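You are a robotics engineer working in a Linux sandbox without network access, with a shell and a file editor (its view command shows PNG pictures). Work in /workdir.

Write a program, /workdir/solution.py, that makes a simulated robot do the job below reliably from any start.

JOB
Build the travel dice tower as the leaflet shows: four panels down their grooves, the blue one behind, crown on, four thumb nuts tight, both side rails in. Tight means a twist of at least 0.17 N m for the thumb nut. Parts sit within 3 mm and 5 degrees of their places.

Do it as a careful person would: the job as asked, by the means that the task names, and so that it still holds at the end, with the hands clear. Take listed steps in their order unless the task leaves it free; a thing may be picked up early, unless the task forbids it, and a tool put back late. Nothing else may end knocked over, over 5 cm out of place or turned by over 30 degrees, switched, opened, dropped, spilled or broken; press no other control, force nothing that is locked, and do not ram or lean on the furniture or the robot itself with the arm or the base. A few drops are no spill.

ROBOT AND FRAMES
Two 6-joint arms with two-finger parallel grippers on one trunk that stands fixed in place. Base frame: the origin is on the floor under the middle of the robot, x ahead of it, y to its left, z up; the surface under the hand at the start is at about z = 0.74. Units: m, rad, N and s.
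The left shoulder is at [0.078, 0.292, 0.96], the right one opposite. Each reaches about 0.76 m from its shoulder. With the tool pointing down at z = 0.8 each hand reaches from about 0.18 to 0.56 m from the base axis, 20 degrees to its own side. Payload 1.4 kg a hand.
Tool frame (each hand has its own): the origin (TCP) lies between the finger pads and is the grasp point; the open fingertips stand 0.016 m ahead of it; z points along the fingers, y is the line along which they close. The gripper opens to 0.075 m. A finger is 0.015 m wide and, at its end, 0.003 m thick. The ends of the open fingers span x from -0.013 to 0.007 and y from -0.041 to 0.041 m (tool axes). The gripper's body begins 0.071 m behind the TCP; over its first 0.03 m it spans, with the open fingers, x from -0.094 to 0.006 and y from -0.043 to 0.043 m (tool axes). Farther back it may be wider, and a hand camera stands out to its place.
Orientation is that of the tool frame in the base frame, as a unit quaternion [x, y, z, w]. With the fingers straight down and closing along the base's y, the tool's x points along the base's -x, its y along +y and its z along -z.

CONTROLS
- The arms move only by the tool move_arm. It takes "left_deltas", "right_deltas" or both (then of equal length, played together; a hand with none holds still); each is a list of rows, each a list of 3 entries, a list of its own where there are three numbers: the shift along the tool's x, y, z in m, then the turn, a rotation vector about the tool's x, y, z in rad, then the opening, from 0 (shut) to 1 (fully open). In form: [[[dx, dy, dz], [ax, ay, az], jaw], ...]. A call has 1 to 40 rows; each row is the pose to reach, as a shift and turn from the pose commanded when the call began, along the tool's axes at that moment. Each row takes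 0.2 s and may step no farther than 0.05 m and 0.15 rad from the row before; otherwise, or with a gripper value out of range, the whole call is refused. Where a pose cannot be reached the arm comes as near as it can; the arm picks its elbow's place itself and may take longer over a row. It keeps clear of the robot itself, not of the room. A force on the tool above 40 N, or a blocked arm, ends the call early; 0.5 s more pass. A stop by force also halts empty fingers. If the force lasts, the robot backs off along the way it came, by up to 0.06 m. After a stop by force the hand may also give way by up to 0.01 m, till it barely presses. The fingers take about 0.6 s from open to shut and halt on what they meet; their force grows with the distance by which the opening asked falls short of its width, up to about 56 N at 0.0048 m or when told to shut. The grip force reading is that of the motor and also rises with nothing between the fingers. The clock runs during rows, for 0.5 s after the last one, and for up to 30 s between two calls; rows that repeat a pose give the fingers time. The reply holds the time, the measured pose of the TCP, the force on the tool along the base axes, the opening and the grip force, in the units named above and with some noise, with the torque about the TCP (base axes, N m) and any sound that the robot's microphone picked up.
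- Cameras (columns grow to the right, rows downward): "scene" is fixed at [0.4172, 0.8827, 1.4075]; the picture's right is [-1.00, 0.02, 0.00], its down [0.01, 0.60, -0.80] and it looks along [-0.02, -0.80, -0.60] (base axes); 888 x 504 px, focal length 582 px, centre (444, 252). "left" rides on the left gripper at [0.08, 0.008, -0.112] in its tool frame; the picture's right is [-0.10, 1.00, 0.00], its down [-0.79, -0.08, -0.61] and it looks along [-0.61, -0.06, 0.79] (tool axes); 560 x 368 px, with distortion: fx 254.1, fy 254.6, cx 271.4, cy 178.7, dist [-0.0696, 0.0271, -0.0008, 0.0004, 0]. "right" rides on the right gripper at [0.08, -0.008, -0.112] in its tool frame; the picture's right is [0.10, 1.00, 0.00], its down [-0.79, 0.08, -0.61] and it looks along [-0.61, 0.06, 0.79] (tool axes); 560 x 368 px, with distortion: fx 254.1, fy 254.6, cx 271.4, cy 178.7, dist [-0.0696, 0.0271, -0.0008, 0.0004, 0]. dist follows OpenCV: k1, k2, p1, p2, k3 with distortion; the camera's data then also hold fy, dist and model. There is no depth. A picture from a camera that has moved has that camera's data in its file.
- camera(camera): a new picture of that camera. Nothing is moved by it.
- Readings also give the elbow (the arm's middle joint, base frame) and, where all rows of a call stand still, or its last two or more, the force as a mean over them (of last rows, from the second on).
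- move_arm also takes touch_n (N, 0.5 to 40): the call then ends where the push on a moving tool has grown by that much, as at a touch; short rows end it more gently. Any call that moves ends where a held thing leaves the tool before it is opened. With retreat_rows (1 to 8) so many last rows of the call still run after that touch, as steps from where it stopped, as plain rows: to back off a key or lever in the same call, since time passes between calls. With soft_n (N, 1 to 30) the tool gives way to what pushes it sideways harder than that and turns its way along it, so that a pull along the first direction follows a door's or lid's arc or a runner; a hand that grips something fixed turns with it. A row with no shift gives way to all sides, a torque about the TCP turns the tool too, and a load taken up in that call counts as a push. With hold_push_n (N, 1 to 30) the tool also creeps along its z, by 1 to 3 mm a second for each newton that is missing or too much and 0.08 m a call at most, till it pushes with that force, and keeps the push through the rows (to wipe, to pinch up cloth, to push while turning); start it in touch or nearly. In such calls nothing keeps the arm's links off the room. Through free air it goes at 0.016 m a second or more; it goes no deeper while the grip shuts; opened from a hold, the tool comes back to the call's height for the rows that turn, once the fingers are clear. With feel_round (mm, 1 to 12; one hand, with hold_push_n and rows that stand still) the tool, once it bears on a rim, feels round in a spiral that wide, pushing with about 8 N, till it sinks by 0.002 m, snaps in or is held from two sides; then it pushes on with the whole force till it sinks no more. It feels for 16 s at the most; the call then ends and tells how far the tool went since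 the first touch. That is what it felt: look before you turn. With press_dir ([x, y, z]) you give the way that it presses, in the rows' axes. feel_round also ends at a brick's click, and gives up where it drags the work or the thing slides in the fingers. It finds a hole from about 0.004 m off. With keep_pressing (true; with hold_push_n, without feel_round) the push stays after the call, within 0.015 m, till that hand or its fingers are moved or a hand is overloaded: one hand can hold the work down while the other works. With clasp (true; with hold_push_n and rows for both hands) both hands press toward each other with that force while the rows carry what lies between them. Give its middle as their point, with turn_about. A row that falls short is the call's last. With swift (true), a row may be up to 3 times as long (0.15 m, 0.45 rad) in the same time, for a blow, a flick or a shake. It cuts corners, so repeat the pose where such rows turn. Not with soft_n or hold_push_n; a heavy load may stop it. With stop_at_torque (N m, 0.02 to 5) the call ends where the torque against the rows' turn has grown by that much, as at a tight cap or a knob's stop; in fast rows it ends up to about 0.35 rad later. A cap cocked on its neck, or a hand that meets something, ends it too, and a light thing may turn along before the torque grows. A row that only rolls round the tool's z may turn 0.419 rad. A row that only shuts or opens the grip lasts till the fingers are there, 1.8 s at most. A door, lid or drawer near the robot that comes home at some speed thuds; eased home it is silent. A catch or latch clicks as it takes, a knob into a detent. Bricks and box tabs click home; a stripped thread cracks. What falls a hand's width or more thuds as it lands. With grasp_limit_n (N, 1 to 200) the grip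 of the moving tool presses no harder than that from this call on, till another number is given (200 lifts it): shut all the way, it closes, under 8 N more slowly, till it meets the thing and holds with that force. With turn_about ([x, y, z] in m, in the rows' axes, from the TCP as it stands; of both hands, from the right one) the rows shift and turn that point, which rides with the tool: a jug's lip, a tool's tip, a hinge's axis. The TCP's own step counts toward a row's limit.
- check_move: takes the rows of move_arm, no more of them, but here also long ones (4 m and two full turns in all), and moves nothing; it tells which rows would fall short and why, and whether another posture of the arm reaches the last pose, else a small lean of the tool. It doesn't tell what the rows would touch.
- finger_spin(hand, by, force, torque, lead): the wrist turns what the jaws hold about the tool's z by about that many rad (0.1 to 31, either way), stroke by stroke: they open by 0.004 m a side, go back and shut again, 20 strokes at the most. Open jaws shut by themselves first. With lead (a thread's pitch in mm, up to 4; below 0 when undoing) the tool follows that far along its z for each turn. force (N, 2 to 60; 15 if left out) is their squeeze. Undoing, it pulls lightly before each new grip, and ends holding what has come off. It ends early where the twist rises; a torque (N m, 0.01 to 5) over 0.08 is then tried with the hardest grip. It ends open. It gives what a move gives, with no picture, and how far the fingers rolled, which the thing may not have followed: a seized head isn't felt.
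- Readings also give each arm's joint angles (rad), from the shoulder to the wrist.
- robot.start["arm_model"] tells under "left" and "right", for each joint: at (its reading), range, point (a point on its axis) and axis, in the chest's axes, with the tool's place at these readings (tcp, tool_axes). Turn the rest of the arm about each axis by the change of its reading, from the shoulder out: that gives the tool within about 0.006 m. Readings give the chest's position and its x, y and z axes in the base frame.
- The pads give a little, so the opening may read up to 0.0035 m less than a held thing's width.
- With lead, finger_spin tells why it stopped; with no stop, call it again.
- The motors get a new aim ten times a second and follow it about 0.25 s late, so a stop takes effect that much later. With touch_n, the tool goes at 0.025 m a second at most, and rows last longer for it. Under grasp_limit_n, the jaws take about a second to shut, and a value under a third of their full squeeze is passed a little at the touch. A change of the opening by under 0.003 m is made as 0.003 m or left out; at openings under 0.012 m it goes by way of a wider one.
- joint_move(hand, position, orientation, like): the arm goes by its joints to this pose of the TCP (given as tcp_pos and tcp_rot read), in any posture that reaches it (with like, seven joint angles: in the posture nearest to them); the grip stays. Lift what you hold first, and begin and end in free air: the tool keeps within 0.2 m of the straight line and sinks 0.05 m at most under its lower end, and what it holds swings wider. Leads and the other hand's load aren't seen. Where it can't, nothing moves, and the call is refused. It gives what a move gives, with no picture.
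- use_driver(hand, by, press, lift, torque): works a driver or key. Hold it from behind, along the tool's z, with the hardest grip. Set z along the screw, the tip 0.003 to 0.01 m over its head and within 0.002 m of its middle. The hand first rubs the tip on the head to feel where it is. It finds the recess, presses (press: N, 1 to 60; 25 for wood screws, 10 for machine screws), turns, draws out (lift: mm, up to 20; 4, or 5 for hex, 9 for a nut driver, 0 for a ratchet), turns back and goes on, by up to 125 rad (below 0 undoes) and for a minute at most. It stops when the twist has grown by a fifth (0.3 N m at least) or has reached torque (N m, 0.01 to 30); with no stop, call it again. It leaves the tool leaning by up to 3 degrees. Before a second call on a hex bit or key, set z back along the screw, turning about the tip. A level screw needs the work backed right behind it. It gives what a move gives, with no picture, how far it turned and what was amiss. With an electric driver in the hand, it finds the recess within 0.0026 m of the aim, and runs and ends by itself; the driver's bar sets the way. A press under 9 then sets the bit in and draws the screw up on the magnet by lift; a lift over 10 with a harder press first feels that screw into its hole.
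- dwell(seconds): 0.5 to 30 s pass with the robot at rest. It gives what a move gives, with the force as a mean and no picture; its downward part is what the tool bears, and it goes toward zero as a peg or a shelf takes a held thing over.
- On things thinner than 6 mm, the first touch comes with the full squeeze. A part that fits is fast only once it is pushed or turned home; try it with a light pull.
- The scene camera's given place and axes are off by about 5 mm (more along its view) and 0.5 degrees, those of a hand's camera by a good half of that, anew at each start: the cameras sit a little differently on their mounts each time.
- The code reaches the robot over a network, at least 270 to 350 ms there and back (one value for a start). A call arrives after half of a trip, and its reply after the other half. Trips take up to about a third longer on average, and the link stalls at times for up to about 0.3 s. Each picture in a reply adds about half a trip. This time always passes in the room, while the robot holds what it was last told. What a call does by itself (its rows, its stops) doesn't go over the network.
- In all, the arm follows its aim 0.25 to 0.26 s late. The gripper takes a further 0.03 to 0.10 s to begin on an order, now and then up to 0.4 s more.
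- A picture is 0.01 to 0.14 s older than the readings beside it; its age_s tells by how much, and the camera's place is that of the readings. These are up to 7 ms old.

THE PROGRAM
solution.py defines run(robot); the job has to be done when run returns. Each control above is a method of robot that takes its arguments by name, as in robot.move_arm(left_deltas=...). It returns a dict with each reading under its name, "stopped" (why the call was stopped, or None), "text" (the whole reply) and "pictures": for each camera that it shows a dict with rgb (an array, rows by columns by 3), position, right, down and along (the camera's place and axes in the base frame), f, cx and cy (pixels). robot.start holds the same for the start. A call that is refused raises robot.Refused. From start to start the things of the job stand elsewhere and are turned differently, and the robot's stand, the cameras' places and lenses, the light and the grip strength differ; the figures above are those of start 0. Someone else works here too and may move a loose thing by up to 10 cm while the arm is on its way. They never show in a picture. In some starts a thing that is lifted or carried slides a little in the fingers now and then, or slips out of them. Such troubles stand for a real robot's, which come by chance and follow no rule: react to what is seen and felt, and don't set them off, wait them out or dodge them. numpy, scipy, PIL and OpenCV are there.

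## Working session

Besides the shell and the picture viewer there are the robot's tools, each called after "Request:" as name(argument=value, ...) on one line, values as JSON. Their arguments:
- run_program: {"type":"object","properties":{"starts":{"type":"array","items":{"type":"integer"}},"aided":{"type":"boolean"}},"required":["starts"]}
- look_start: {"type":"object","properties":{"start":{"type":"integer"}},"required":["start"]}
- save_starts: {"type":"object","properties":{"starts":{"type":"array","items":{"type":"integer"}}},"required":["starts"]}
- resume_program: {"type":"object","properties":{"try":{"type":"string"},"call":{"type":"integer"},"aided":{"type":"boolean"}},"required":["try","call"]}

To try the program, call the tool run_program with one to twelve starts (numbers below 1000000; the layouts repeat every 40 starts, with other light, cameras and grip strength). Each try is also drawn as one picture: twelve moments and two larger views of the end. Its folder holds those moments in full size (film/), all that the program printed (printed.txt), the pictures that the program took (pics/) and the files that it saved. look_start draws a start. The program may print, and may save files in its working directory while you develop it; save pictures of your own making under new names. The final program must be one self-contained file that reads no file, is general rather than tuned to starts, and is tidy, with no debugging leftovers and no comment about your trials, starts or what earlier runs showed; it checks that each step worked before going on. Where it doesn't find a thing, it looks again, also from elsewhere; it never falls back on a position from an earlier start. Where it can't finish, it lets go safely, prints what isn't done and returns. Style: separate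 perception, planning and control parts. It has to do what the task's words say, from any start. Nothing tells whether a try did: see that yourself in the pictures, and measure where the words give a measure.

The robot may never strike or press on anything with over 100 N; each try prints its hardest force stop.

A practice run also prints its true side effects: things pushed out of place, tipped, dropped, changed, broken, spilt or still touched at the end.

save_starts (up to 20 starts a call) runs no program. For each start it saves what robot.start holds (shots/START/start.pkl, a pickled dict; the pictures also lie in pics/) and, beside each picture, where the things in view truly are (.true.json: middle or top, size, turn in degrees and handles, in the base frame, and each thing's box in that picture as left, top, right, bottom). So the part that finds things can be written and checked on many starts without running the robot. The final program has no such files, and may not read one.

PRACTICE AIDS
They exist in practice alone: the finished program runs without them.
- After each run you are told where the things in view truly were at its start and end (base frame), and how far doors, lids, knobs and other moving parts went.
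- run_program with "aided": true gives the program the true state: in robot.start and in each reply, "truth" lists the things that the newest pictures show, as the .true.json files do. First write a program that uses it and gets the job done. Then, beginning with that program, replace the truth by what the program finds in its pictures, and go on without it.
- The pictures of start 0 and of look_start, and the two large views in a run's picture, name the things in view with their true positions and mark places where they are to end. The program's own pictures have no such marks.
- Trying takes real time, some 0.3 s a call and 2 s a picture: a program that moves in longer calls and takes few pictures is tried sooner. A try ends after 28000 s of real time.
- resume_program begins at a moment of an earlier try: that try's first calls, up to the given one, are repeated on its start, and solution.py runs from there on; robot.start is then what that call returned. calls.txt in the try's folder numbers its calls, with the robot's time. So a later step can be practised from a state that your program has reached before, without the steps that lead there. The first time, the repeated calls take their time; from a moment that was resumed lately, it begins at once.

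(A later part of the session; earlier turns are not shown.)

```bash
cd /workdir && sed -n 225,557p src/60_planning.py
```

```text
        G = shift(x, 0, 11 * MM + over_tips(pitch)) @ hand_down(yaw, pitch)
    elif kind == 'nut':
        yaw, pitch = lattice(np.arange(12) * math.pi / 6, np.arange(-0.6, 0.9, 0.1)).T
        G, x = nut_grip(yaw, pitch), 0.1 * (pitch - 0.2)
    else:
        stud, yaw, pitch = lattice(range(4), quarters, np.arange(-0.75, 1.25, 0.15)).T
        u, v = np.array(STUDS)[stud.astype(int)].T * MM
        G = shift(u, v, (POST_TOP - 22) * MM) @ hand_down(yaw, pitch)
        x = 4 * np.abs(u + 0.0095) + 0.02 * (np.abs(np.cos(yaw)) < 0.5)
    return G, 0.008 * np.abs(pitch) + 0.15 * np.abs(x)


class Entry:
    """A way for a part into its seat. Its poses are told by the corner of its foot that leads.

    That corner lies `reach` mm from the middle toward `side`, `across` mm toward `out` and `height` mm
    over the mouth. The other corner is raised by `tilt` and swung toward `out` by `yaw`.
    """

    def __init__(self, name, seat, side=1, out=1):
        self.name, self.seat, self.side, self.out = name, seat, side, out
        self.half, mouth = {'panel': (PANEL_HALF, POST_TOP), 'rail': (RAIL_HALF, BASE_TOP)}.get(kind_of(name), (0, STUD_TOP))
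        self.depth = mouth - seat[2, 3] / MM

    def pose(self, reach, across, height, tilt=0.0, yaw=0.0, roll=0.0):
        """The part's pose in the frame."""
        return (self.seat @ shift(self.side * reach * MM, self.out * across * MM, (self.depth + height) * MM)
                @ turn('z', -self.side * self.out * yaw) @ turn('y', self.side * tilt) @ turn('x', -self.out * roll)
                @ shift(-self.side * self.half * MM))

    def values(self, T):
        """What `pose` takes to give this pose."""
        T = inv(self.seat) @ T
        x, y, z = apply(T, (self.side * self.half * MM, 0, 0)) / MM
        return np.array([self.side * x, self.out * y, z - self.depth, -self.side * math.asin(T[2, 0]),
                         -self.side * self.out * yaw_of(T), -self.out * math.atan2(T[2, 1], T[2, 2])])

    def hover(self):
        """Where the part is measured before it goes in."""
        return self.pose(*{'panel': BESIDE_GROOVE, 'rail': OVER_SLOT}.get(kind_of(self.name), OVER_STUD))

    def passes(self):
        """The poses that take most reach and room."""
        more = {'panel': [OVER_GROOVE, (44, 0, 0, 0.1)], 'rail': [(50, 0, -4, 0.08)],
                'nut': [(0, 0, 0, 0, FIRST_TURN / 2), (0, 0, 0, 0, FIRST_TURN)]}.get(kind_of(self.name), [])
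        return [self.seat, self.hover()] + [self.pose(*values) for values in more]


BESIDE_GROOVE, OVER_GROOVE = (30, 22, 9, 0.1, 0.16), (31, -2, 9, 0.1, 0.16)
OVER_SLOT, OVER_STUD, FIRST_TURN, STROKE_STEP = (46, 0, 32, 0.08), (0, 0, 12), 1.2, 0.14


def ends_of(name):
    """The points of a part's foot that tell whether it is down."""
    return np.outer((-1, 1), (RAIL_HALF * MM * (name in RAILS), 0, 0))


def ways_in(name, seat):
    if name == 'crown' or name in NUTS:
        count = 4 if name == 'crown' else 12
        return [Entry(name, seat @ turn('z', 2 * math.pi * k / count)) for k in range(count)]
    return [Entry(name, seat @ turn('z', (out < 0) * math.pi), side, out)
            for side in (-1, 1) for out in ((1,) if name in PANEL_RAMP else (1, -1))]


def built_before(world, name):
    """The tower, in the frame's axes, as it stands when a part's turn comes."""
    boxes = list(world.things['frame'].shape.boxes)
    for earlier in itertools.takewhile(lambda n: n != name, SEAT):
        boxes += world.things[earlier].shape.placed(SEAT[earlier])
    return Solid(boxes)


def finger_room(world, name, tools):
    """The free space round the fingers as they let go of a part, for tool poses in the frame."""
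    balls = hand_balls(WIDTH[kind_of(name)] + RELEASE)
    balls = balls[balls[:, 2] < 0] if name in ('crown',) + NUTS else balls
    return (built_before(world, name).distance(apply(tools, balls[:, :3])) - balls[:, 3]).min(1)


def shortfall(world, way, grip):
    """How far (mm) over its seat a part has to be let go, for the fingers to have room."""
    lifts = np.arange(0, 100, 2)
    return lifts[np.argmax(finger_room(world, way.name, shift(0, 0, lifts * MM) @ way.seat @ grip) > 2.5 * MM)]


def rate_pickups(world, hand, name, T):
    """For each tool pose, how well a part can be taken or left there (m of reach and room to spare)."""
    q, slack = world.joints_for(hand, np.array([T, shift(0, 0, 0.045) @ T]))
    slack = slack.min(0)
    kind, near = kind_of(name), slack > 0
    if near.any():
        room = Room(world, hand, [name], WIDTH[kind] + MARGIN[kind], partner=False)
        shut = hand_balls(WIDTH[kind] + 0.2 * MARGIN[kind])
        balls = np.vstack([room.balls, shut[shut[:, 2] > 0]])
        gaps = room.ball_gaps(*arm_balls(world.chain(hand, q[:, near]), balls)).min(0)
        tips = np.r_[np.zeros(9, bool), balls[:, 2] > -0.02]
        slack[near] = np.minimum(slack[near], np.minimum(8 * gaps[:, tips].min(1) + 0.03, 3 * gaps[:, ~tips].min(1) - 0.01))
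    return slack


def rate_plans(world, hand, name, seat, frames, held=None):
    """For each pose of the frame: the best rating of a part's move, and its grip and way in."""
    G, cost = grips_for(name) if held is None else (held[None], np.zeros(1))
    cost = cost + world.whim * world.rng.random(len(cost))
    rating = np.minimum(rate_pickups(world, hand, name, world.pose(name) @ G) if held is None else np.ones(1), 0.04)
    best, plans = np.full(len(frames), -1.0), [None] * len(frames)
    for way in ways_in(name, seat):
        passes = np.array(way.passes())
        short = shortfall(world, way, held) * MM if name in PANELS and held is not None else 0
        passes[0, 2, 3] += short
        room = np.min([finger_room(world, name, T @ G) for T in passes], 0) - MM
        usable = np.flatnonzero((rating > 0) & (room > 0) | (held is not None))
        if len(usable):
            slack = world.joints_for(hand, frames[:, None, None] @ passes[:, None] @ G[usable])[1].min(1)
            total = np.minimum(slack, np.minimum(rating, 8 * room)[usable]) - 0.05 * short
            pick = (total - 0.5 * cost[usable]).argmax(1)
            for k, g in enumerate(pick):
                if total[k, g] - 0.5 * cost[usable[g]] > best[k]:
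                    best[k], plans[k] = total[k, g] - 0.5 * cost[usable[g]], (G[usable[g]], way)
    return best, plans


def choose_hand(world, name, seat):
    """The hand that best takes a part to its seat, and its rating."""
    ratings = {hand: rate_plans(world, hand, name, seat, world.pose('frame')[None])[0][0] for hand in SIDE}
    return max(ratings.items(), key=lambda entry: entry[1])


def nut_grip(yaw, pitch):
    """Tool poses that put the middle of the pads' ends on a nut's rim."""
    return shift(0, 0, (9.5 + 3 * np.abs(np.sin(pitch))) * MM) @ hand_down(yaw, pitch) @ shift(MM, 0, -10.5 * MM)


def rate_turning(world, hand, nuts, pitches=(0.0, 0.2, 0.4, 0.6)):
    """For poses of a nut: the reach left over in a quarter turn, for each pitch and each middle yaw."""
    yaws = np.arange(24) * math.pi / 12
    pitch, yaw = lattice(pitches, yaws).T
    slack = world.joints_for(hand, shift(*(nuts[:, :3, 3] + (0, 0, 0.008)).T)[:, None] @ nut_grip(yaw, pitch))[1]
    slack = slack.reshape(len(nuts), len(pitches), len(yaws))
    return np.min([np.roll(slack, k, 2) for k in range(-3, 4)], 0)


def choose_stroke(world, name):
    """The hand, and its tool poses in a nut's axes, for the longest and most upright clockwise stroke."""
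    options = []
    for hand, pitch in itertools.product(SIDE, (0.2, 0.35, 0.5, 0.65)):
        room = Room(world, hand, [name], WIDTH['nut'] + MARGIN['nut'], partner=False)
        G = shift(0, 0, 0.8 * MM) @ nut_grip(-np.arange(0, 4 * math.pi, STROKE_STEP), pitch)
        q, slack = world.joints_for(hand, world.pose(name) @ G)
        fine = slack > 1.5 * SPARE_REACH
        fine[fine] = room.gaps(q[fine]) > 5 * MM if fine.any() else False
        for first, last in np.flatnonzero(np.diff(np.r_[0, fine, 0])).reshape(-1, 2):
            if last - first > 7:
                options.append(((last - first - 7) / (0.2 + 2 * pitch) * (1 + 0.08 * SIDE[hand]), hand, G[first:last]))
    return max(options, key=lambda option: option[0], default=(0, None, None))[1:]


# ---------------------------------------------------------------------- fallen parts

def choose_tumble(world, name):
    """The hand, the grip and the tool's pose over the tray that leave a fallen nut most nearly upright and in reach."""
    T, pitches, yaws = world.pose(name), np.arange(-0.7, 0.85, 0.1), np.arange(12) * math.pi / 6
    takes = level(T) @ shift(0, 0, MM) @ nut_grip(*lattice(yaws[::6 if posture_of(T) in TILTED else 1], pitches).T)
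    spots = apply(world.pose('tray'), lattice(span(-90, 90, 5), span(-60, 60, 3), [TRAY_FLOOR + 2]) * MM)
    spots = spots[world.solid(set(FITTINGS) - {name}).distance(spots) > 30 * MM]
    leaves = (shift(*spots.T)[:, None] @ nut_grip(*lattice(yaws, pitches).T)).reshape(-1, 4, 4)
    upright, options = np.minimum((inv(takes) @ T)[:, :3, 2] @ leaves[:, 2, :3].T, 0.95), []
    for hand in SIDE:
        rating = rate_pickups(world, hand, name, leaves)
        scope = np.repeat((rating.reshape(-1, len(pitches)) > 5 * MM).mean(1), len(pitches))
        spare = np.minimum(rate_pickups(world, hand, name, takes)[:, None], rating)
        score = (upright + 0.4 * scope + 10 * np.minimum(spare, 0.02) - 9 * (spare < 3 * MM)
                 + 10 * world.whim * world.rng.random(spare.shape))
        take, leave = np.unravel_index(score.argmax(), score.shape)
        if score.max() > -2:
            options.append((score.max(), hand, inv(T) @ takes[take], leaves[leave]))
    return max(options, key=lambda option: option[0], default=(0, None, None, None))[1:]


SLANTS = np.array([0, -0.3, 0.3, -0.55, 0.55])
SLANTED = shift(0, 0, 4.5 * MM) @ turn('x', SLANTS) @ shift(0, 0, -4.5 * MM)


def straddles(shape, G, opening):
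    """Whether the fingers are clear of a panel at these tool poses in its axes."""
    balls = hand_balls(opening)
    return (shape.distance(apply(G, balls[:, :3])) - balls[:, 3]).min(1) > MM


def rim_grips(world, name):
    """Tool poses all round a panel's rim at which the pads lie on its faces."""
    shape, top = world.things[name].shape, PANEL_HEIGHT[name] - 8
    rim = np.vstack([lattice(span(-31, 31, 5), [0], [8, top]), lattice([-31, 31], [0], span(8, top, 7)[1:-1])]) * MM
    G = (shift(*rim.T)[:, None] @ hand_down(*lattice([0, math.pi], np.arange(32) * math.pi / 16).T)).reshape(-1, 4, 4)
    G = G[(shape.distance(apply(G, (0, 0, -0.03))) > 0) & (shape.distance(apply(G, (-0.003, 0, 0.008))) < 0)]
    return G[straddles(shape, G, WIDTH['panel'] + 0.4 * MARGIN['panel'])]


def head_first(world, name, grip):
    """A grip on a panel; one without a ramp is taken to have its head where the hand comes from."""
    return end_for_end(world.things[name].shape) @ grip if name not in PANEL_RAMP and grip[2, 2] > 0 else grip


def rate_for_tower(world, name, grip):
    """How well the left hand gets a panel into the tower with this grip."""
    grip, frame = head_first(world, name, grip), world.pose('frame')
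    if grip[2, 2] > 0.01 or grip[2, 3] < 0.06:
        return -1.0
    rating, plans = rate_plans(world, 'left', name, SEAT[name], frame[None], grip)
    if rating[0] > 0:
        way = plans[0][1]
        lowest = shift(0, 0, shortfall(world, way, grip) * MM) @ frame @ way.seat @ grip
        rating = np.minimum(rating, rate_pickups(world, 'left', name, lowest[None]) + 0.02)
    return rating[0]


def rate_pinches(world, hand, name, G):
    """For grips on a fallen panel: how well each can be taken, and the slant of the tool that it needs."""
    tools = (G @ SLANTED[:, None]).reshape(-1, 4, 4)
    rating = np.minimum(rate_pickups(world, hand, name, world.pose(name) @ tools), 0.03)
    rating[~straddles(world.things[name].shape, tools, WIDTH['panel'] + MARGIN['panel'])] = -1
    rating = rating.reshape(len(SLANTS), -1) * (1 - np.abs(SLANTS))[:, None]
    return rating.max(0), SLANTED[rating.argmax(0)]


def places_to_stand(world, name, count=80):
    """Poses in the open in which a panel stays up: on a long edge, or on its foot and its ramp."""
    shape, rng = world.things[name].shape, world.rng
    others = Solid(world.solid(set(world.things) - {name}).boxes + surroundings(world).boxes)
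    turns = [turn('y', s * math.pi / 2) @ turn('z', s * 0.133 * (name in PANEL_RAMP)) for s in (-1, 1)]
    if name in PANEL_RAMP:
        turns += [turn('x', math.atan2(PANEL_RAMP[name] - 24.7, 47))] * 2
    places, rests, stand = [], grounded(shape, np.array(turns)), world.pose('stand')
    for _ in range(30 * count):
        x, y = stand[:2, 3] + rng.uniform((-0.15, -0.35), (0.2, 0.2))
        T = flat(x, y, 0, rng.uniform(0, 2 * math.pi)) @ rng.choice(rests)
        P = apply(T, shape.points[::5])
        levels = world.ground(name, P[P[:, 2] < 4 * MM])
        if (levels.min() == levels.max() < TABLE + 0.03 and P[:, 0].min() > world.table_edge + 0.03
                and others.distance(P + (0, 0, levels[0] + 0.02)).min() > 0.015):
            places.append(shift(0, 0, levels[0] + MM) @ T)
        if len(places) == count:
            break
    return places


def choose_rescue(world, name):
    """For a fallen panel: a hand, a grip and its slant; and, unless that does for the tower, where to set it down."""
    G = rim_grips(world, name)
    fit = np.array([rate_for_tower(world, name, grip) for grip in G])
    pinches, options = {hand: rate_pinches(world, hand, name, G) for hand in SIDE}, []
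    direct = np.minimum(pinches['left'][0], fit) * (1 + 30 * world.whim * world.rng.random(len(G)))
    if direct.max() > 4 * MM:
        return 'left', G[direct.argmax()], pinches['left'][1][direct.argmax()], None
    for T in places_to_stand(world, name):
        onward = np.minimum(rate_pickups(world, 'left', name, T @ G[fit > 0]), fit[fit > 0]).max(initial=-1)
        for hand, (rating, slants) in pinches.items():
            usable = np.flatnonzero(rating > 0)
            spare = np.minimum(rate_pickups(world, hand, name, T @ G[usable]), rating[usable])
            if spare.max(initial=0) > 2 * MM:
                g = usable[spare.argmax()]
                options.append((2 * spare.max() + onward + (onward > 4 * MM), hand, G[g], slants[g], T @ G[g]))
    return max(options, key=lambda option: option[0], default=(0, None, None, None, None))[1:]


# ---------------------------------------------------------------------- the frame's place

FRAME_RIM = np.vstack([lattice(span(-120, 120, 13), [-68, 68], [8]), lattice([-120, 120], span(-68, 68, 8), [8])]) * MM


def frame_room(world, frames):
    """The free space round the frame's base at these poses."""
    return world.solid(('stand', 'tray') + FITTINGS).distance(apply(frames, FRAME_RIM)).min(-1)


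def rate_frames(world, frames):
    """The reach left over in the hardest step of the job, for these poses of the frame."""
    ratings = [rate_plans(world, 'left', name, SEAT[name], frames)[0] for name in PANELS]
    ratings += [rate_plans(world, 'right', name, SEAT[name], frames)[0] for name in ('crown',) + RAILS]
    for name in NUTS:
        left, right = (rate_turning(world, hand, frames @ SEAT[name]).max((1, 2)) for hand in SIDE)
        ratings.append(np.minimum(np.maximum(left - 0.005, right), 0.025 + 0.1 * np.clip(right, 0, 0.03)))
    return np.min(ratings, 0) + 0.1 * np.mean(ratings, 0)


def choose_frame_place(world):
    """A place between stand and tray, near the table's edge, from which all steps are in reach."""
    middle = (world.pose('stand')[1, 3] + world.pose('tray')[1, 3]) / 2
    back, y, yaw = lattice([0, 0.03], middle + np.arange(-0.04, 0.07, 0.012), np.radians(np.arange(-120, -59, 10))).T
    frames = flat(0 * y, y, TABLE, yaw)
    frames[:, 0, 3] = max(world.table_edge + 4 * MM, 0.225) + back - apply(frames, FRAME_RIM)[..., 0].min(1)
    room = frame_room(world, frames)
    frames = frames[room >= min(15 * MM, np.sort(room)[-5])]
    return frames[rate_frames(world, frames).argmax()]


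def frame_way(world, goal):
    """Poses that take the frame to the goal: to a spot with room, round, and on."""
    start = world.pose('frame')
    a, b = (np.array([T[0, 3], T[1, 3], yaw_of(T)]) for T in (start, goal))
    b[2] = a[2] + wrap(b[2] - a[2])
    middle = (world.pose('stand')[1, 3] + world.pose('tray')[1, 3]) / 2
    spots = lattice(world.table_edge + np.arange(0.11, 0.3, 0.02), middle + np.arange(-0.03, 0.05, 0.006))
    spots = spots[spots[:, 0] > 0.3]
    best = -np.inf, None
    for stations in [[a, b]] + [[a, (*spot, a[2] + lead * (b[2] - a[2])), (*spot, b[2] - 0.15 * (b[2] - a[2])), b]
                                for spot in spots for lead in (0, 0.3)]:
        legs = [np.linspace(p, r, int(np.linalg.norm((r - p) * (1, 1, 0.12)) / 0.01) + 2)[1:]
                for p, r in zip(np.array(stations), np.array(stations)[1:])]
        x, y, yaw = np.vstack(legs).T
        frames = flat(x, y, TABLE, yaw)
        room = np.minimum(frame_room(world, frames), apply(frames, FRAME_RIM)[..., 0].min(1) - max(world.table_edge - 0.02, 0.2))
        score = -np.sum(ramp(-room, -0.025, 0.01) ** 3) - 0.02 * len(frames) - 1.0 * x.max()
        best = max(best, (score, frames), key=lambda entry: entry[0])
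    return best[1]


def choose_frame_grip(world, way):
    """The hand and the grip on a post that take the frame farthest along its way, and how far."""
    G, cost = grips_for('frame')
    balls = hand_balls(WIDTH['frame'] + MARGIN['frame'])
    clear = (world.things['frame'].shape.distance(apply(G, balls[:, :3])) - balls[:, 3]).min(1) > 4 * MM
    G, cost, options = G[clear], cost[clear] + world.whim * world.rng.random(clear.sum()), []
    poses = np.concatenate([world.pose('frame')[None], way])
    for hand in SIDE:
        room = Room(world, hand, ['frame'], WIDTH['frame'], partner=False)
        q, slack = world.joints_for(hand, shift(0, 0, 0.02) @ poses[:, None] @ G)
        for g in np.flatnonzero((slack[0] > SPARE_REACH) & (rate_pickups(world, hand, 'frame', poses[0] @ G) > 5 * MM)):
            fine = (slack[:, g] > SPARE_REACH) & (room.gaps(q[:, g]) > 0.015)
            count = int(np.argmin(np.r_[fine, False])) - 1
            options += [(count / (1 + 30 * cost[g]), hand, G[g], count)] * (count > 0)
    return max(options, key=lambda option: option[0], default=(0, None, None, 0))[1:]
```

```bash
cd /workdir && cat src/30_shapes.py
```

```text
# ---------------------------------------------------------------------- shapes

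def box(x, y, z, T=None):
    """A box from its spans in mm, as (pose of its middle, half sizes)."""
    low, high = np.sort(np.array([x, y, z], float) * MM).T
    middle = pose(None, (low + high) / 2)
    return (middle if T is None else T @ middle), (high - low) / 2


class Solid:
    """A union of boxes."""

    def __init__(self, boxes):
        self.boxes = list(boxes)
        self.into = inv(np.array([b[0] for b in self.boxes]).reshape(-1, 4, 4))
        self.half = np.array([b[1] for b in self.boxes]).reshape(-1, 1, 3)

    def placed(self, T):
        return [(T @ middle, half) for middle, half in self.boxes]

    def distance(self, P):
        d = np.abs(apply(self.into, P.reshape(-1, 3))) - self.half
        d = np.linalg.norm(np.maximum(d, 0), axis=2) + np.minimum(d.max(2), 0)
        return d.min(0, initial=1.0).reshape(P.shape[:-1])

    def hides(self, eye, P):
        origin = apply(self.into, eye[None])
        way = apply(self.into, P) - origin
        way[np.abs(way) < 1e-9] = 1e-9
        half = self.half - 0.05 * MM
        a, b = (-half - origin) / way, (half - origin) / way
        enter, leave = np.minimum(a, b).max(2), np.maximum(a, b).min(2)
        end = 1 - 0.4 * MM / np.linalg.norm(P - eye, axis=1)
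        return ((enter < leave) & (enter < end) & (leave > 0)).any(0)


class Shape(Solid):
    """A solid with what a camera sees of it: points on its edges, and patches of known colour.

    Lines, rings and rods are in mm. `core` boxes hide things but show no edges of their own.
    """

    def __init__(self, boxes=(), core=(), lines=(), rings=(), rods=(), patches=(), step=3.0):
        super().__init__(list(boxes) + list(core))
        self.step, self.rods = step * MM, np.array(rods, float) * MM
        self.patches = [(colour, np.asarray(P, float) * MM, gain) for colour, P, gain in patches]
        edges = [self._box_edge(T, half, axis, u, v) for T, half in boxes
                 for axis in range(3) for u in (-1, 1) for v in (-1, 1)]
        for line in lines:
            line = np.array(line, float) * MM
            edges += [self._line(a, b) for a, b in zip(line, line[1:])]
        for x, y, z, radius in rings:
            t = np.linspace(0, 2 * math.pi, max(10, int(6 * radius / step)), endpoint=False)
            edges.append((np.column_stack([x + radius * np.cos(t), y + radius * np.sin(t), z + 0 * t]) * MM,
                          np.column_stack([-np.sin(t), np.cos(t), 0 * t])))
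        self.points, self.tangents = (np.vstack(a) for a in zip(*edges))
        self.corners = lattice(*zip(self.points.min(0), self.points.max(0)))
        self.middle = self.corners.mean(0)
        self.extent = self.corners[-1] - self.middle
        self.radius = np.linalg.norm(self.extent)

    def _line(self, a, b):
        length = np.linalg.norm(b - a)
        n = max(2, int(length / self.step))
        return a + np.outer((np.arange(n) + 0.5) / n, b - a), np.tile((b - a) / length, (n, 1))

    def _box_edge(self, T, half, axis, u, v):
        """One edge of a box, without the stretches where another box goes on flush."""
        i, j = (axis + 1) % 3, (axis + 2) % 3
        U, V, along = u * T[:3, i], v * T[:3, j], T[:3, axis] * half[axis]
        middle = T[:3, 3] + U * half[i] + V * half[j]
        P, D = self._line(middle - along, middle + along)
        beside, above, across = (self.distance(P + 0.2 * MM * d) < 0 for d in (U - V, V - U, U + V))
        real = ~(beside | above | across) | ((beside ^ above) & across)
        return P[real], D[real]

    def edges(self, eye):
        """Edge points and their directions, with the rods' outlines as seen from the eye."""
        P, D = [self.points], [self.tangents]
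        for x, y, radius, low, high in self.rods:
            toward = math.atan2(eye[1] - y, eye[0] - x)
            graze = math.acos(min(1, radius / max(math.hypot(eye[0] - x, eye[1] - y), 1e-6)))
            for a in (toward - graze, toward + graze):
                u, v = x + radius * math.cos(a), y + radius * math.sin(a)
                points, tangents = self._line(np.array([u, v, low]), np.array([u, v, high]))
                P.append(points)
                D.append(tangents)
        return np.vstack(P), np.vstack(D)


# The kit's measures in mm. Every part has its origin under its middle; the frame's x points to the felt.
TOWER_X, POST, POST_TOP, STUD_TOP, BASE_TOP, PANEL_TOP = -54.4, 45.0, 152.5, 172.5, 16.5, 152.0
SLOT_X, SLOT_Y, SLOT_FLOOR, STAND_TOP = 53.0, 45.1, 11.0, 26.0
PANEL_HALF, CROWN_HALF, CROWN_HEIGHT, CROWN_HOLE = 39.5, 59.0, 12.0, 31.0
NUT_RADIUS, NUT_HEIGHT, NUT_TRAVEL, RAIL_HALF, RAIL_HEIGHT, TRAY_FLOOR = 11.55, 15.0, 6.0, 48.0, 30.0, 6.0
STUDS = [(TOWER_X + u * POST, v * POST) for u in (-1, 1) for v in (-1, 1)]
PANELS = ('yellow', 'red', 'blue', 'clear')
NUTS = ('nut 1', 'nut 2', 'nut 3', 'nut 4')
RAILS = ('rail 1', 'rail 2')
FITTINGS = ('crown',) + NUTS + RAILS
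BASES = ('frame', 'stand', 'tray')
PANEL_HEIGHT = {'yellow': 102.0, 'red': 134.0, 'blue': 134.0, 'clear': 134.0}
PANEL_RAMP = {'yellow': 44.2, 'red': 107.5}


def mm_pose(x, y, z, degrees=0):
    return flat(x * MM, y * MM, z * MM, math.radians(degrees))


IN_STAND = {'yellow': mm_pose(-58, -30, 8) @ turn('x', 0.035), 'red': mm_pose(58, 55, 8) @ turn('x', 0.035),
            'blue': mm_pose(-58, 55, 8), 'clear': mm_pose(58, -30, 8)}
SEAT = {'yellow': mm_pose(TOWER_X + POST, 0, PANEL_TOP - 102, -90), 'red': mm_pose(TOWER_X - POST, 0, PANEL_TOP - 134, 90),
        'blue': mm_pose(TOWER_X, POST, PANEL_TOP - 134), 'clear': mm_pose(TOWER_X, -POST, PANEL_TOP - 134, 180),
        'crown': mm_pose(TOWER_X, 0, POST_TOP),
        **{name: mm_pose(x, y, POST_TOP + CROWN_HEIGHT) for name, (x, y) in zip(NUTS, STUDS)},
        **{name: mm_pose(SLOT_X, s * SLOT_Y, SLOT_FLOOR) for name, s in zip(RAILS, (-1, 1))}}
NUT_REST = mm_pose(TOWER_X + POST, 0, POST_TOP + CROWN_HEIGHT)
# The ways in which a nut comes to rest: upright, leaning on its boss and rim, on its rim, upside down.
POSTURES = np.array([np.eye(4), mm_pose(-5.9, 0, 4.6) @ turn('y', 0.715), mm_pose(-9, 0, NUT_RADIUS) @ turn('y', math.pi / 2),
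                     mm_pose(0, 0, NUT_HEIGHT) @ turn('y', math.pi)])
TILTED = (1, 2)


def posture_of(T):
    return np.abs(POSTURES[:, 2, 2] - T[2, 2]).argmin()


def level(T):
    """The level pose under a thing at rest; for a tilted nut, x runs along the nut's axis."""
    return T @ inv(POSTURES[posture_of(T)])


def leanings(name, shape):
    """Poses in which a panel, a rail or the crown may have come down: on any edge, at any slant."""
    slants = np.arange(16 if name in PANEL_RAMP else 5) * math.pi / 8
    return grounded(shape, (turn('x', slants)[:, None] @ turn('y', np.array([0, math.pi / 2]))).reshape(-1, 4, 4))


def grounded(shape, turns):
    """A shape's poses when it is turned so, with its middle over the origin and its lowest point at its height."""
    T = turns @ pose(None, -shape.middle)
    return shift(0, 0, -apply(T, shape.points)[..., 2].min(1)) @ T


def end_for_end(shape):
    """The turn that changes a plain part's head for its foot."""
    return pose(None, shape.middle) @ turn('y', math.pi) @ pose(None, -shape.middle)


def span(low, high, count):
    return np.linspace(low, high, count)


def frame_shape(fitted=()):
    """The frame; `fitted` holds boxes of parts that hide some of it."""
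    top = (SLOT_FLOOR, BASE_TOP)
    boxes = [box((-120, 120), (-68.1, 68.1), (0, SLOT_FLOOR)), box((-120, 4.5), (-68.1, 68.1), top),
             box((101.5, 120), (-68.1, 68.1), top), box((4.5, 101.5), (-39.6, 39.6), top),
             box((4.5, 101.5), (50.7, 68.1), top), box((4.5, 101.5), (-50.7, -68.1), top),
             box((105.1, 114.8), (-49.8, 49.8), (BASE_TOP, 39.8)),
             box((-85, 0), (-33.3, 33.3), (-4, 0), mm_pose(-14.2, 0, 18.0) @ turn('y', 0.33))]
    for u, v in itertools.product((-1, 1), repeat=2):
        post = mm_pose(TOWER_X + u * POST, v * POST, 0)
        for x, y, z in [((-5, 10), (-5, 10), POST_TOP), ((-10, -5), (3, 10), POST_TOP),
                        ((3, 10), (-10, -5), POST_TOP), ((-10, -3), (-10, -3), POST_TOP)] + [((-3, 3), (-10, -5), 50)] * (u > 0):
            boxes.append(box(u * np.array(x), v * np.array(y), (BASE_TOP, z), post))
    felt = [(105.1, -38.1, 18.5), (-6.8, -38.1, 18.5), (-6.8, 38.1, 18.5), (105.1, 38.1, 18.5)]
    posts = np.vstack([lattice([x - 10.5, x + 10.5], [y + 5 * np.sign(y)], span(40, 150, 3)) for x, y in STUDS])
    studs = [box((x - 2.1, x + 2.1), (y - 2.1, y + 2.1), (POST_TOP, STUD_TOP - 1)) for x, y in STUDS]
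    return Shape(boxes, core=studs + list(fitted), lines=[felt], rings=[(x, y, STUD_TOP, 1.6) for x, y in STUDS],
                 rods=[(x, y, 3.05, POST_TOP + 2, STUD_TOP - 3) for x, y in STUDS],
                 patches=[('green', lattice(span(5, 98, 6), span(-31, 31, 5), [19]), 0.5),
                          ('green', lattice(span(5, 115, 6), [-52, 52], [19]), -0.3),
                          ('wood', posts, 0.05)])


def panel_boxes(name, T=None):
    T = np.eye(4) if T is None else T
    boxes = [box((-PANEL_HALF, PANEL_HALF), (-2.5, 2.5), (0, PANEL_HEIGHT[name]), T)]
    if name in PANEL_RAMP:
        boxes.append(box((-33, 33), (-53, 1), (-3.5, 0), T @ mm_pose(0, -2.5, PANEL_RAMP[name]) @ turn('x', 0.418)))
    return boxes


def panel_faces(name):
    return lattice(span(-33, 33, 5), [0], span(25, PANEL_HEIGHT[name] - 4, 6))


def panel_shape(name):
    return Shape(panel_boxes(name), patches=[(name, panel_faces(name), 0.3)] * (name != 'clear'), step=2.5)


def stand_shape(filled=()):
    """The stand; while it is looked for, with the coloured panels that it holds."""
    boxes, patches = [box((-115, 115), (-85, 85), (0, STAND_TOP))], []
    for name in filled:
        boxes += panel_boxes(name, IN_STAND[name])
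        patches.append((name, apply(IN_STAND[name], panel_faces(name) * MM) / MM, 0.25))
    slots = [apply(IN_STAND[name], np.array([(-40.5, y, 18), (40.5, y, 18)]) * MM) / MM
             for name in PANELS for y in (-3.2, 3.2)]
    return Shape(boxes, lines=slots, patches=patches)


def tray_shape():
    wall = (TRAY_FLOOR, 13)
    boxes = [box((-140, 140), (-107.5, 107.5), (0, TRAY_FLOOR))]
    for s in (-1, 1):
        boxes += [box((s * 140, s * 134), (-107.5, 107.5), wall), box((-134, 134), (s * 107.5, s * 101.5), wall)]

    def rim(x, y, z):
        return np.vstack([lattice(span(-x, x, 7), [-y, y], [z]), lattice([-x, x], span(-y, y, 6), [z])])
    return Shape(boxes, patches=[('wood', rim(124, 91, 6.5), -0.4), ('plain', rim(152, 120, 0.5), -0.4)], step=4)


def crown_shape():
    o, i, z = CROWN_HALF, CROWN_HOLE, (0, CROWN_HEIGHT)
    boxes = [box((s * o, s * i), (-o, o), z) for s in (-1, 1)] + [box((-i, i), (s * o, s * i), z) for s in (-1, 1)]
    top = lattice(span(-52, 52, 8), span(-52, 52, 8), [CROWN_HEIGHT - 2])
    return Shape(boxes, rings=[(u * POST, v * POST, CROWN_HEIGHT, 3.4) for u in (-1, 1) for v in (-1, 1)],
                 patches=[('brown', top[np.abs(top[:, :2]).max(1) > 35], 0.2)], step=2.5)


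def nut_shape():
    core = [box((-10.9, 10.9), (-2.9, 2.9), (3.3, NUT_HEIGHT - 0.1), turn('z', k * math.pi / 6)) for k in range(6)]
    core += [box((-6.2, 6.2), (-2.6, 2.6), (0.1, 3.3), turn('z', k * math.pi / 4)) for k in range(4)]
    t = np.arange(8) * math.pi / 4

    def ring(radius, z):
        return np.column_stack([radius * np.cos(t), radius * np.sin(t), np.full(8, z)])
    return Shape(core=core, rods=[(0, 0, NUT_RADIUS, 4, NUT_HEIGHT - 1)], step=1.5,
                 rings=[(0, 0, NUT_HEIGHT, NUT_RADIUS), (0, 0, NUT_HEIGHT, 3.1), (0, 0, 3.2, NUT_RADIUS), (0, 0, 0, 7), (0, 0, 0, 3.1)],
                 patches=[('brass', np.vstack([ring(7, 13), ring(7, 8)]), 0.6), ('brass', ring(22, 0), -0.2)])


def rail_shape():
    faces = lattice(span(-44, 44, 6), [0], [10, 18, 26])
    ends = lattice([-53, 53], [-2, 2], [10, 18, 26])
    return Shape([box((-RAIL_HALF, RAIL_HALF), (-5, 5), (0, RAIL_HEIGHT))], step=2,
                 patches=[('brown', faces, 0.4), ('brown', ends, -0.12)])


def finger_shape():
    """The outline of the fully open fingers as the hand's own camera sees it."""
    lines = [[(-14.7, 37.5, 5), (-37.55, 37.5, -30)], [(4.89, 38.37, 16), (4.89, 39.57, 16)],
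             [(4.89, 41.57, 11), (6, 44.35, -10), (6, 47.22, -18), (8, 53.42, -38)]]
    return Shape(lines=[np.array(line) * (1, s, 1) for line in lines for s in (-1, 1)], step=1)


def gripper_boxes(opening, T):
    """Boxes that hide what lies behind a gripper from the other hand's camera."""
    half = opening / MM / 2
    boxes = [box((-96, 10), (-48, 48), (-68, -210), T), box((10, 115), (-25, 25), (-92, -150), T)]
    for s in (-1, 1):
        for x, out, z in [((-14, 7), 6, (0, 17)), ((-26, 7), 10, (-16, 0)), ((-42, 9), 18, (-38, -16)), ((-60, 11), 30, (-68, -38))]:
            boxes.append(box(x, (s * (half - 0.5), s * (half + out)), z, T))
    return boxes


def gripper_hulls(opening):
    """Corners of convex pieces that cover the gripper in its own camera's picture."""
    tip = [(5, 0, 16), (5, 4, 16), (-10, 0, 13), (-15, 0, 5), (6, 8, -12), (-26, 0, -12)]
    root = [(6, 8, -12), (-26, 0, -12), (-55, 0, -56), (10, 0, -64), (10, 30, -64), (8, 17, -38)]
    fingers = [(np.array(piece) + (0, opening / MM / 2, 0)) * (1, s, 1) for piece in (tip, root) for s in (-1, 1)]
    return [P * MM for P in fingers + [lattice([-94, -30, 12], [-60, 0, 60], [-62, -100])]]
```

```bash
cd /workdir && cat src/50_world.py
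```

```text
def sd6(sideways, up, tilt, yaw):
    """Standard deviations of a pose: two in mm, two in degrees."""
    return np.array([sideways * MM, sideways * MM, up * MM] + [math.radians(a) for a in (tilt, tilt, yaw)])


def sd_in_pads(slide, pitch):
    """The same for a thing between the pads: it slides (mm) and turns (degrees) along them."""
    return np.r_[slide * MM, 0.4 * MM, slide * MM, np.radians([0.6, pitch, 0.6])]


class Thing:
    """A part of the scene. T is its pose in its parent: another thing, a hand or (None) the room."""

    def __init__(self, shape, block, period, opaque):
        self.shape, self.block, self.period, self.opaque = shape, block, period, opaque
        self.merit = 0.35 if not opaque else 0.5 if period else 0.4
        self.parent = self.T = self.last_seen = self.taken_from = None


class World:
    """A Kalman filter over the poses of all things and over what the arms' readings get wrong."""

    PLAY = np.array([2.5, 2.0, 2.0, 2.5, 3.0, 4.0]) * 1e-3
    ARM_DOUBT = {'base': sd6(5, 5, 0.8, 0.2), 'zero': np.full(6, 0.03), 'play': PLAY, 'sag': np.array([1e-3, 4e-3]),
                 'tool': sd6(0.7, 0.7, 0.15, 0.15), 'mount': np.r_[2 * MM, 2 * MM, 4 * MM, np.full(3, 0.005)]}
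    MODEL_DOUBT = np.diag(sd6(0.15, 0.15, 0.06, 0.06) ** 2)
    NUT_DEPTH_DOUBT = 0.025  # the share by which so small a thing's distance may be misjudged

    def __init__(self, start):
        self.rng = np.random.default_rng(0)
        self.x, self.P, self.blocks, self.things = np.zeros(0), np.zeros((0, 0)), {}, {}
        self.q, self.mount, self.opening, self.latest = {}, {}, {}, {}
        self.table_edge, self.charted, self.whim = None, False, 0.0
        for hand in SIDE:
            for name, sd in self.ARM_DOUBT.items():
                self.blocks[hand, name] = self._grow(sd)
            self.x[self.blocks[hand, 'sag']] = 0.5e-3, 10e-3
            self.q[hand] = np.delete(start['arm_model'][hand]['at'], 2)
            self.mount[hand] = inv(links(hand, self.q[hand])[6]) @ View(hand, start['pictures'][hand]).read_pose
            self.opening[hand] = start[hand + '_grip_width']
        self.fingers = finger_shape()
        kinds = [('frame', frame_shape(), 360), ('stand', stand_shape(), 360), ('tray', tray_shape(), 180),
                 ('crown', crown_shape(), 90)]
        kinds += [(name, panel_shape(name), 360 if name in PANEL_RAMP else 180) for name in PANELS]
        kinds += [(name, nut_shape(), 0) for name in NUTS] + [(name, rail_shape(), 180) for name in RAILS]
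        for name, shape, period in kinds:
            self.things[name] = Thing(shape, self._grow(np.ones(6)), math.radians(period), name != 'clear')
        for name in PANELS:
            self.put(name, 'stand', IN_STAND[name], sd6(0.5, 0.2, 0.5, 0.3))

    def _grow(self, sd):
        n = len(self.x)
        self.x = np.r_[self.x, np.zeros(len(sd))]
        self.P = np.pad(self.P, (0, len(sd)))
        self.P[n:, n:] = np.diag(sd ** 2)
        return slice(n, len(self.x))

    # -- the arms

    def _value(self, hand, name):
        return self.x[self.blocks[hand, name]]

    def _joint_errors(self, hand, q):
        return (self._value(hand, 'zero') + self._value(hand, 'play')
                + gravity_torques(hand, q) * np.repeat(self._value(hand, 'sag'), 3))

    def chain(self, hand, q):
        """The true poses of the links and the tool at these joint readings."""
        chain = links(hand, q + self._joint_errors(hand, q), shoulder(hand) @ twist(self._value(hand, 'base')))
        return chain[:6] + [chain[6] @ twist(self._value(hand, 'tool'))]

    def joints_for(self, hand, T):
        """The joint readings at which the tool truly has these poses, and the reach left over."""
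        base = shoulder(hand) @ twist(self._value(hand, 'base'))
        q, slack = solve_joints(hand, shoulder(hand) @ inv(base) @ T @ inv(twist(self._value(hand, 'tool'))))
        q = q - self._joint_errors(hand, q - self._value(hand, 'zero'))
        return q, np.minimum(slack, slack_of(q))

    def _arm(self, hand):
        """The true tool pose, and its derivative by the state."""
        chain, torque = self.chain(hand, self.q[hand]), gravity_torques(hand, self.q[hand])
        sag = np.column_stack([torque * (np.arange(6) < 3), torque * (np.arange(6) >= 3)])
        axes = np.array(joint_axes(hand, chain))
        screws = np.hstack([np.cross([T[:3, 3] for T in chain[:6]], axes), axes]).T
        J = np.zeros((6, len(self.x)))
        for name, block in [('base', adjoint(shoulder(hand))), ('zero', screws), ('play', screws),
                            ('sag', screws @ sag), ('tool', adjoint(chain[6]))]:
            J[:, self.blocks[hand, name]] = block
        return chain[6], J

    def camera_in_tool(self, hand):
        return self.mount[hand] @ twist(self._value(hand, 'mount'))

    def note_joints(self, hand, q, detour=0.0):
        """New readings. The play in the joints is forgotten as the arm moves."""
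        way = max(np.linalg.norm(q - self.q[hand]), detour)
        keep = math.exp(-way / 0.6 - 0.1 * min(way / 0.02, 1))
        block = self.blocks[hand, 'play']
        self.x[block] *= keep
        self.P[block] *= keep
        self.P[:, block] *= keep
        self.P[block, block] += np.diag(self.PLAY ** 2) * (1 - keep ** 2)
        self.q[hand] = q

    # -- the things

    def locate(self, name):
        """The pose of a thing or tool in the room, and its derivative (a twist of the room) by the state."""
        if name is None:
            return np.eye(4), np.zeros((6, len(self.x)))
        if name in SIDE:
            return self._arm(name)
        thing = self.things[name]
        T, J = self.locate(thing.parent)
        T = T @ thing.T
        J[:, thing.block] = adjoint(T)
        return T, J

    def pose(self, name):
        return self.locate(name)[0]

    def relative(self, name, to):
        return inv(self.pose(to)) @ self.pose(name)

    def known(self):
        return [name for name in self.things if self.root(name) not in self.things]

    def root(self, name):
        """What a thing's pose hangs on: a hand, None (the room), or a thing whose place is not known."""
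        while name in self.things and self.things[name].T is not None:
            name = self.things[name].parent
        return name

    def base(self, name):
        """The thing that another stands on or in and moves with; else that one itself."""
        while self.things[name].parent in self.things:
            name = self.things[name].parent
        return name

    def put(self, name, parent, T, sd):
        """Starts a thing anew at a pose in its parent."""
        thing = self.things[name]
        thing.parent, thing.T = parent, T
        self.P[thing.block], self.P[:, thing.block] = 0, 0
        self.loosen(name, sd)

    def spread(self, name, sd):
        """The covariance for deviations in the parent's axes: about a thing's middle or, if it is held, the tool."""
        thing = self.things[name]
        about = adjoint(inv(thing.T) if thing.parent in SIDE else pose(thing.T[:3, :3].T, thing.shape.middle))
        return about @ np.diag(sd ** 2) @ about.T

    def loosen(self, name, sd):
        block = self.things[name].block
        self.P[block, block] += self.spread(name, sd)

    def forget(self, name, remember=True):
        thing = self.things[name]
        if remember and name in self.known():
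            thing.last_seen = self.pose(name)
        thing.parent = thing.T = None

    def on(self, holder):
        return [name for name, thing in self.things.items() if thing.parent == holder]

    def doubt(self, name, to, point):
        """The standard deviation (m) of where a point of one thing lies in another."""
        (T, J), (_, J_to) = self.locate(name), self.locate(to)
        J = (adjoint(inv(T @ pose(None, point))) @ (J - J_to))[:3]
        return math.sqrt(np.linalg.eigvalsh(J @ self.P @ J.T)[-1])

    # -- pictures

    def view(self, hand, picture):
        view = View(hand, picture)
        self.note_joints(hand, solve_joints(hand, view.read_pose @ inv(self.mount[hand]))[0])
        view.mask_gripper(inv(self.camera_in_tool(hand)), self.opening[hand])
        self.latest[hand] = view
        return view

    def camera(self, hand):
        T, J = self.locate(hand)
        T = T @ self.camera_in_tool(hand)
        J[:, self.blocks[hand, 'mount']] = adjoint(T)
        return T, J

    def expect(self, hand, name):
        """A thing's pose in a hand's camera, its derivative by the state and its covariance."""
        (camera, J_camera), (T, J) = self.camera(hand), self.locate(name)
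        J = adjoint(inv(T)) @ (J - J_camera)
        return inv(camera) @ T, J, J @ self.P @ J.T + self.MODEL_DOUBT

    def screens(self, hand, but=(), frame=None):
        """All that can hide things from a hand's camera, as one solid."""
        other, into = OTHER[hand], np.eye(4) if frame is None else inv(frame)
        boxes = gripper_boxes(self.opening[other], into @ self.pose(other))
        for name in self.known():
            if name not in but and self.things[name].opaque:
                boxes += self.things[name].shape.placed(into @ self.pose(name))
        return Solid(boxes)

    def in_sight(self, hand, P):
        """Whether these points show in a hand's latest picture."""
        camera = self.camera(hand)[0]
        return self.latest[hand].shows(apply(inv(camera), P)) & ~self.screens(hand).hides(camera[:3, 3], P)

    def fitter(self, view, name, shape=None):
        others = self.screens(view.hand, [name], self.camera(view.hand)[0])
        return Fit(view, shape or self.things[name].shape, others, self.rng)

    def sight(self, view, name, extra=None, tries=2):
        """Looks for a thing near where it is expected; `extra` is how far its base may have moved."""
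        C, _, cov = self.expect(view.hand, name)
        if extra is not None:
            into = adjoint(self.relative(self.base(name), name))
            cov = cov + into @ self.spread(self.base(name), extra) @ into.T
        return self.fitter(view, name).best(C, cov, tries)

    def _blind_spot(self, hand, name, C):
        """What edges tell badly: a nut's distance, and how a panel seen edge-on sits along the pads."""
        if name in PANELS and self.things[name].parent == hand:
            return self.spread(name, sd_in_pads(6, 6) * (1, 0, 1, 0, 1, 0))
        ray = np.r_[inv(C)[:3, 3], 0, 0, 0] * self.NUT_DEPTH_DOUBT * (name in NUTS)
        return np.outer(ray, ray)

    def _innovation(self, hand, name, sighting):
        C, J, _ = self.expect(hand, name)
        H = sighting.information
        scale = np.linalg.inv(np.eye(6) + H @ (self.MODEL_DOUBT + self._blind_spot(hand, name, C)))
        pull = scale @ (H @ untwist(inv(C) @ sighting.C) + sighting.gradient)
        return J, scale @ H, pull

    def surprise(self, hand, name, sighting):
        """How far a sighting lies from what was expected (chi square)."""
        J, H, pull = self._innovation(hand, name, sighting)
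        gain = np.linalg.solve(np.eye(6) + H @ J @ self.P @ J.T, pull)
        return float(gain @ np.linalg.lstsq(H, pull, rcond=1e-9)[0])

    def accept(self, hand, name, sighting):
        J, H, pull = self._innovation(hand, name, sighting)
        PJ = self.P @ J.T
        K = PJ @ np.linalg.inv(np.eye(6) + H @ J @ PJ)
        self.x += K @ pull
        self.P -= K @ H @ PJ.T
        self.P = (self.P + self.P.T) / 2
        for name in self.known():
            thing = self.things[name]
            thing.T = thing.T @ twist(self.x[thing.block])
            self.x[thing.block] = 0

    def learn_mount(self, hand, picture):
        """Finds the camera's true place on the hand from the open fingers in its picture."""
        view = View(hand, picture)
        C, block = inv(self.camera_in_tool(hand)), self.blocks[hand, 'mount']
        J = np.zeros((6, len(self.x)))
        J[:, block] = -adjoint(inv(C))
        seen = Fit(view, self.fingers, Solid([]), self.rng).best(C, J @ self.P @ J.T + 4 * self.MODEL_DOUBT, tries=3)
        if seen is None or seen.matched < 0.7:
            return False
        H = 0.5 * seen.information
        PJ = self.P @ J.T
        K = PJ @ np.linalg.inv(np.eye(6) + H @ J @ PJ)
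        self.x += K @ (H @ untwist(inv(C) @ seen.C) + 0.5 * seen.gradient)
        self.P -= K @ H @ PJ.T
        return True

    def recognise(self, view, name, wider=()):
        """Corrects a thing's pose from a view. True: seen. False: missing. None: it can't show."""
        thing = self.things[name]
        if self.fitter(view, name).outline(self.expect(view.hand, name)[0])[4].sum() < (18 if name in NUTS else 25):
            return None
        for extra in (None, *wider):
            seen = self.sight(view, name, extra)
            if seen is None or seen.merit() < thing.merit + 0.08 * (extra is not None):
                continue
            if self.surprise(view.hand, name, seen) > 40:
                if not wider:
                    continue
                self.loosen(self.base(name), wider[0] if extra is None else extra)
            if self.surprise(view.hand, name, seen) < 60:
                self.accept(view.hand, name, seen)
                return True
        return False

    def solid(self, names):
        return Solid(b for name in self.known() if name in names for b in self.things[name].shape.placed(self.pose(name)))

    def ground(self, name, spots):
        """The height of what a thing would stand on at these spots."""
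        levels = TABLE + np.array([0, TRAY_FLOOR, BASE_TOP, STAND_TOP, POST_TOP + CROWN_HEIGHT]) * MM
        under = spots[:, None] * (1, 1, 0) + np.outer(levels - MM, (0, 0, 1))
        bearers = () if name in BASES else BASES + ('crown',) * (name in NUTS)
        return np.where(self.solid(bearers).distance(under) < 0, levels, TABLE).max(1)

    def scan(self, view, name, centre, reach, shape=None, keep=4, near_yaw=None, lean=POSTURES[0], propped=False):
        """Sightings of a thing within reach of a point, at rest in the pose `lean`; `propped`: only roughly so."""
        fit = self.fitter(view, name, shape)
        shape, period = fit.shape, self.things[name].period if abs(lean[2, 2]) > 0.99 else 2 * math.pi
        camera, J_camera = self.camera(view.hand)
        step = np.clip(shape.radius / 8, 5 * MM, 14 * MM)
        offsets = np.arange(-reach, reach + 1e-9, step)
        spots = lattice(centre[0] + offsets, centre[1] + offsets, [TABLE])
        spots[:, 2] = self.ground(name, spots)
        body = apply(lean, np.vstack([shape.middle, (shape.corners + shape.middle) / 2]))
        spots = spots[view.shows(apply(inv(camera), spots[:, None] + body)).mean(1) > 0.3]
        spots = spots[self.screens(view.hand, [name]).distance(spots + body[0]) > 0.5 * shape.extent.min()]
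        if not len(spots):
            return []
        places, scores = [], []
        for yaw in np.linspace(0, period, max(1, int(period * shape.radius / step / 1.3)), endpoint=False):
            if near_yaw is not None and abs(wrap(yaw - near_yaw, period)) > 1.2:
                continue
            typical = inv(camera) @ flat(*spots.mean(0), yaw) @ lean
            scores.append(Fit(view, shape, Solid([]), self.rng).scores(
                typical, inv(camera) @ flat(*spots.T, yaw) @ lean, 2.5 if step < 9 * MM else 4, 70))
            places.append(np.column_stack([spots, np.full(len(spots), yaw)]))
        places, scores, found = np.vstack(places), np.concatenate(scores), []
        sd = sd6(0.7 * step / MM, *((10, 7) if propped else (0.5, 0.2)), math.degrees(0.7 * step / shape.radius))
        pivot = pose(None, body[0] * propped)
        for _ in range(keep):
            place = places[scores.argmax()]
            scores[(np.linalg.norm(places[:, :2] - place[:2], axis=1) < max(3 * step, 0.025))
                   & (np.abs(wrap(places[:, 3] - place[3], period or 1)) < 0.35)] = -1
            T, about = flat(*place), adjoint(inv(lean) @ pivot)
            J = (adjoint(inv(T @ pivot)) @ J_camera) * np.array([0, 0, 1, 1, 1, 0])[:, None]
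            cov = about @ (J @ self.P @ J.T + np.diag(sd ** 2)) @ about.T
            seen = fit.best(inv(camera) @ T @ lean, cov)
            if seen and seen.merit() > 0.3:
                found.append(max(seen, fit.best(seen.C, 0.2 * cov) or seen, key=Sighting.merit))
        return sorted(found, key=Sighting.merit, reverse=True)

    def at_rest(self, hand, name, sighting):
        """The pose of rest in the room that a sighting tells."""
        T = self.camera(hand)[0] @ sighting.C
        L = level(T)
        return flat(L[0, 3], L[1, 3], self.ground(name, L[None, :3, 3])[0], yaw_of(L)) @ POSTURES[posture_of(T)]

    def adopt(self, hand, name, sighting):
        """Takes a sighting of a thing at rest as its first."""
        self.put(name, None, self.at_rest(hand, name, sighting), sd6(30, 0.3, 0.1, 10))
        self.accept(hand, name, sighting)

    def rests_seen(self, view, name, middle):
        """The poses of rest that a view allows for a nut near a point, each with its evidence."""
        return [(self.at_rest(view.hand, name, seen), seen.evidence()) for posture, lean in enumerate(POSTURES)
                for seen in self.scan(view, name, middle, 0.02, keep=5 if posture in TILTED else 2, lean=lean)]

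    def spot_fittings(self, view, names, centre, reach, leads):
        """Searches a view for the missing ones of these like parts.

        Two views have to agree on each; `leads` holds the poses that only one has shown so far.
        """
        missing, thing, fresh = [name for name in names if name not in self.known()], self.things[names[0]], []
        may_have_fallen = names == NUTS and any(self.things[name].last_seen is not None for name in missing)
        found = [seen for lean in (POSTURES if may_have_fallen else POSTURES[:1]) if missing
                 for seen in self.scan(view, missing[0], centre, reach, keep=4 + 2 * len(names), lean=lean)]
        for seen in sorted(found, key=Sighting.merit, reverse=True):
            T = level(self.at_rest(view.hand, names[0], seen))
            foot = apply(T, thing.shape.points * (0.8, 0.8, 0) + (0, 0, 4 * MM))
            if (not missing or seen.merit() < (0.42 if names == NUTS else 0.56) or seen.colour < 0.6
                    or (self.solid(self.things).distance(foot) < 0.5 * MM).mean() > 0.05):
                continue
            if any(apart(T, L)[0] < 6 * MM and abs(wrap(yaw_of(T) - yaw_of(L), thing.period or 0.1)) < 0.1 for L in leads):
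                self.adopt(view.hand, missing.pop(0), seen)
            else:
                fresh.append(T)
        taken = self.solid(self.things)
        leads[:] = [L for L in fresh + leads if taken.distance(apply(L, thing.shape.middle)) > 3 * MM]

    def spot_fallen(self, view, name, centre):
        """Takes the best sighting of a part that may lie or lean in any way as its first; False if there is none."""
        shape, camera = self.things[name].shape, self.camera(view.hand)[0]
        bases, parts = self.solid(BASES), self.solid(PANELS + FITTINGS)
        found = [seen for lean in leanings(name, shape)
                 for seen in self.scan(view, name, centre, 0.14, keep=1 + (name not in PANEL_RAMP), lean=lean, propped=True)]
        for seen in sorted(found, key=Sighting.evidence, reverse=True):
            T = camera @ seen.C
            P = apply(T, shape.points)
            taken = (bases.distance(P) < -4 * MM) | (parts.distance(P) < 4 * MM)
            if seen.merit() > 0.55 and seen.colour > 0.5 and P[:, 2].min() > TABLE - 0.012 and taken.mean() < 0.22:
                upside_down = T[2, 2] < 0 and name not in PANEL_RAMP
                self.put(name, None, T @ end_for_end(shape) if upside_down else T, sd6(8, 8, 5, 5))
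                return self.recognise(view, name)
        return False

    def find_table_edge(self, view, front, y):
        """Follows the wood from the things' front toward the robot, as far as it shows."""
        into, edge = inv(self.camera(view.hand)[0]), front
        for x in np.arange(front, 0.15, -3 * MM):
            P = lattice([x], y + np.linspace(-0.15, 0.15, 30), [TABLE + MM])
            P = apply(into, P[self.in_sight(view.hand, P)])
            if len(P) >= 6 and view.sample(view.colour('wood'), view.project(P)).mean() > 0.5:
                edge = x
            elif edge - x > 0.015:
                break
        self.table_edge = min(edge, self.table_edge or edge)


def weigh_rests(views):
    """From the rests that several views allow: the likeliest, its evidence, and that of the best that lies otherwise."""
    def alike(A, B):
        return A[:3, 2] @ B[:3, 2] > 0.87
    rests = [T for view in views for T, _ in view]
    weights = [sum(max([weight for B, weight in view if alike(A, B)], default=0) for view in views) for A in rests]
    if not rests:
        return None, 0, 0
    best = rests[np.argmax(weights)]
    clearest = max((entry for view in views for entry in view if alike(best, entry[0])), key=lambda entry: entry[1])[0]
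    return clearest, max(weights), max([weight for T, weight in zip(rests, weights) if not alike(best, T)], default=0)
```

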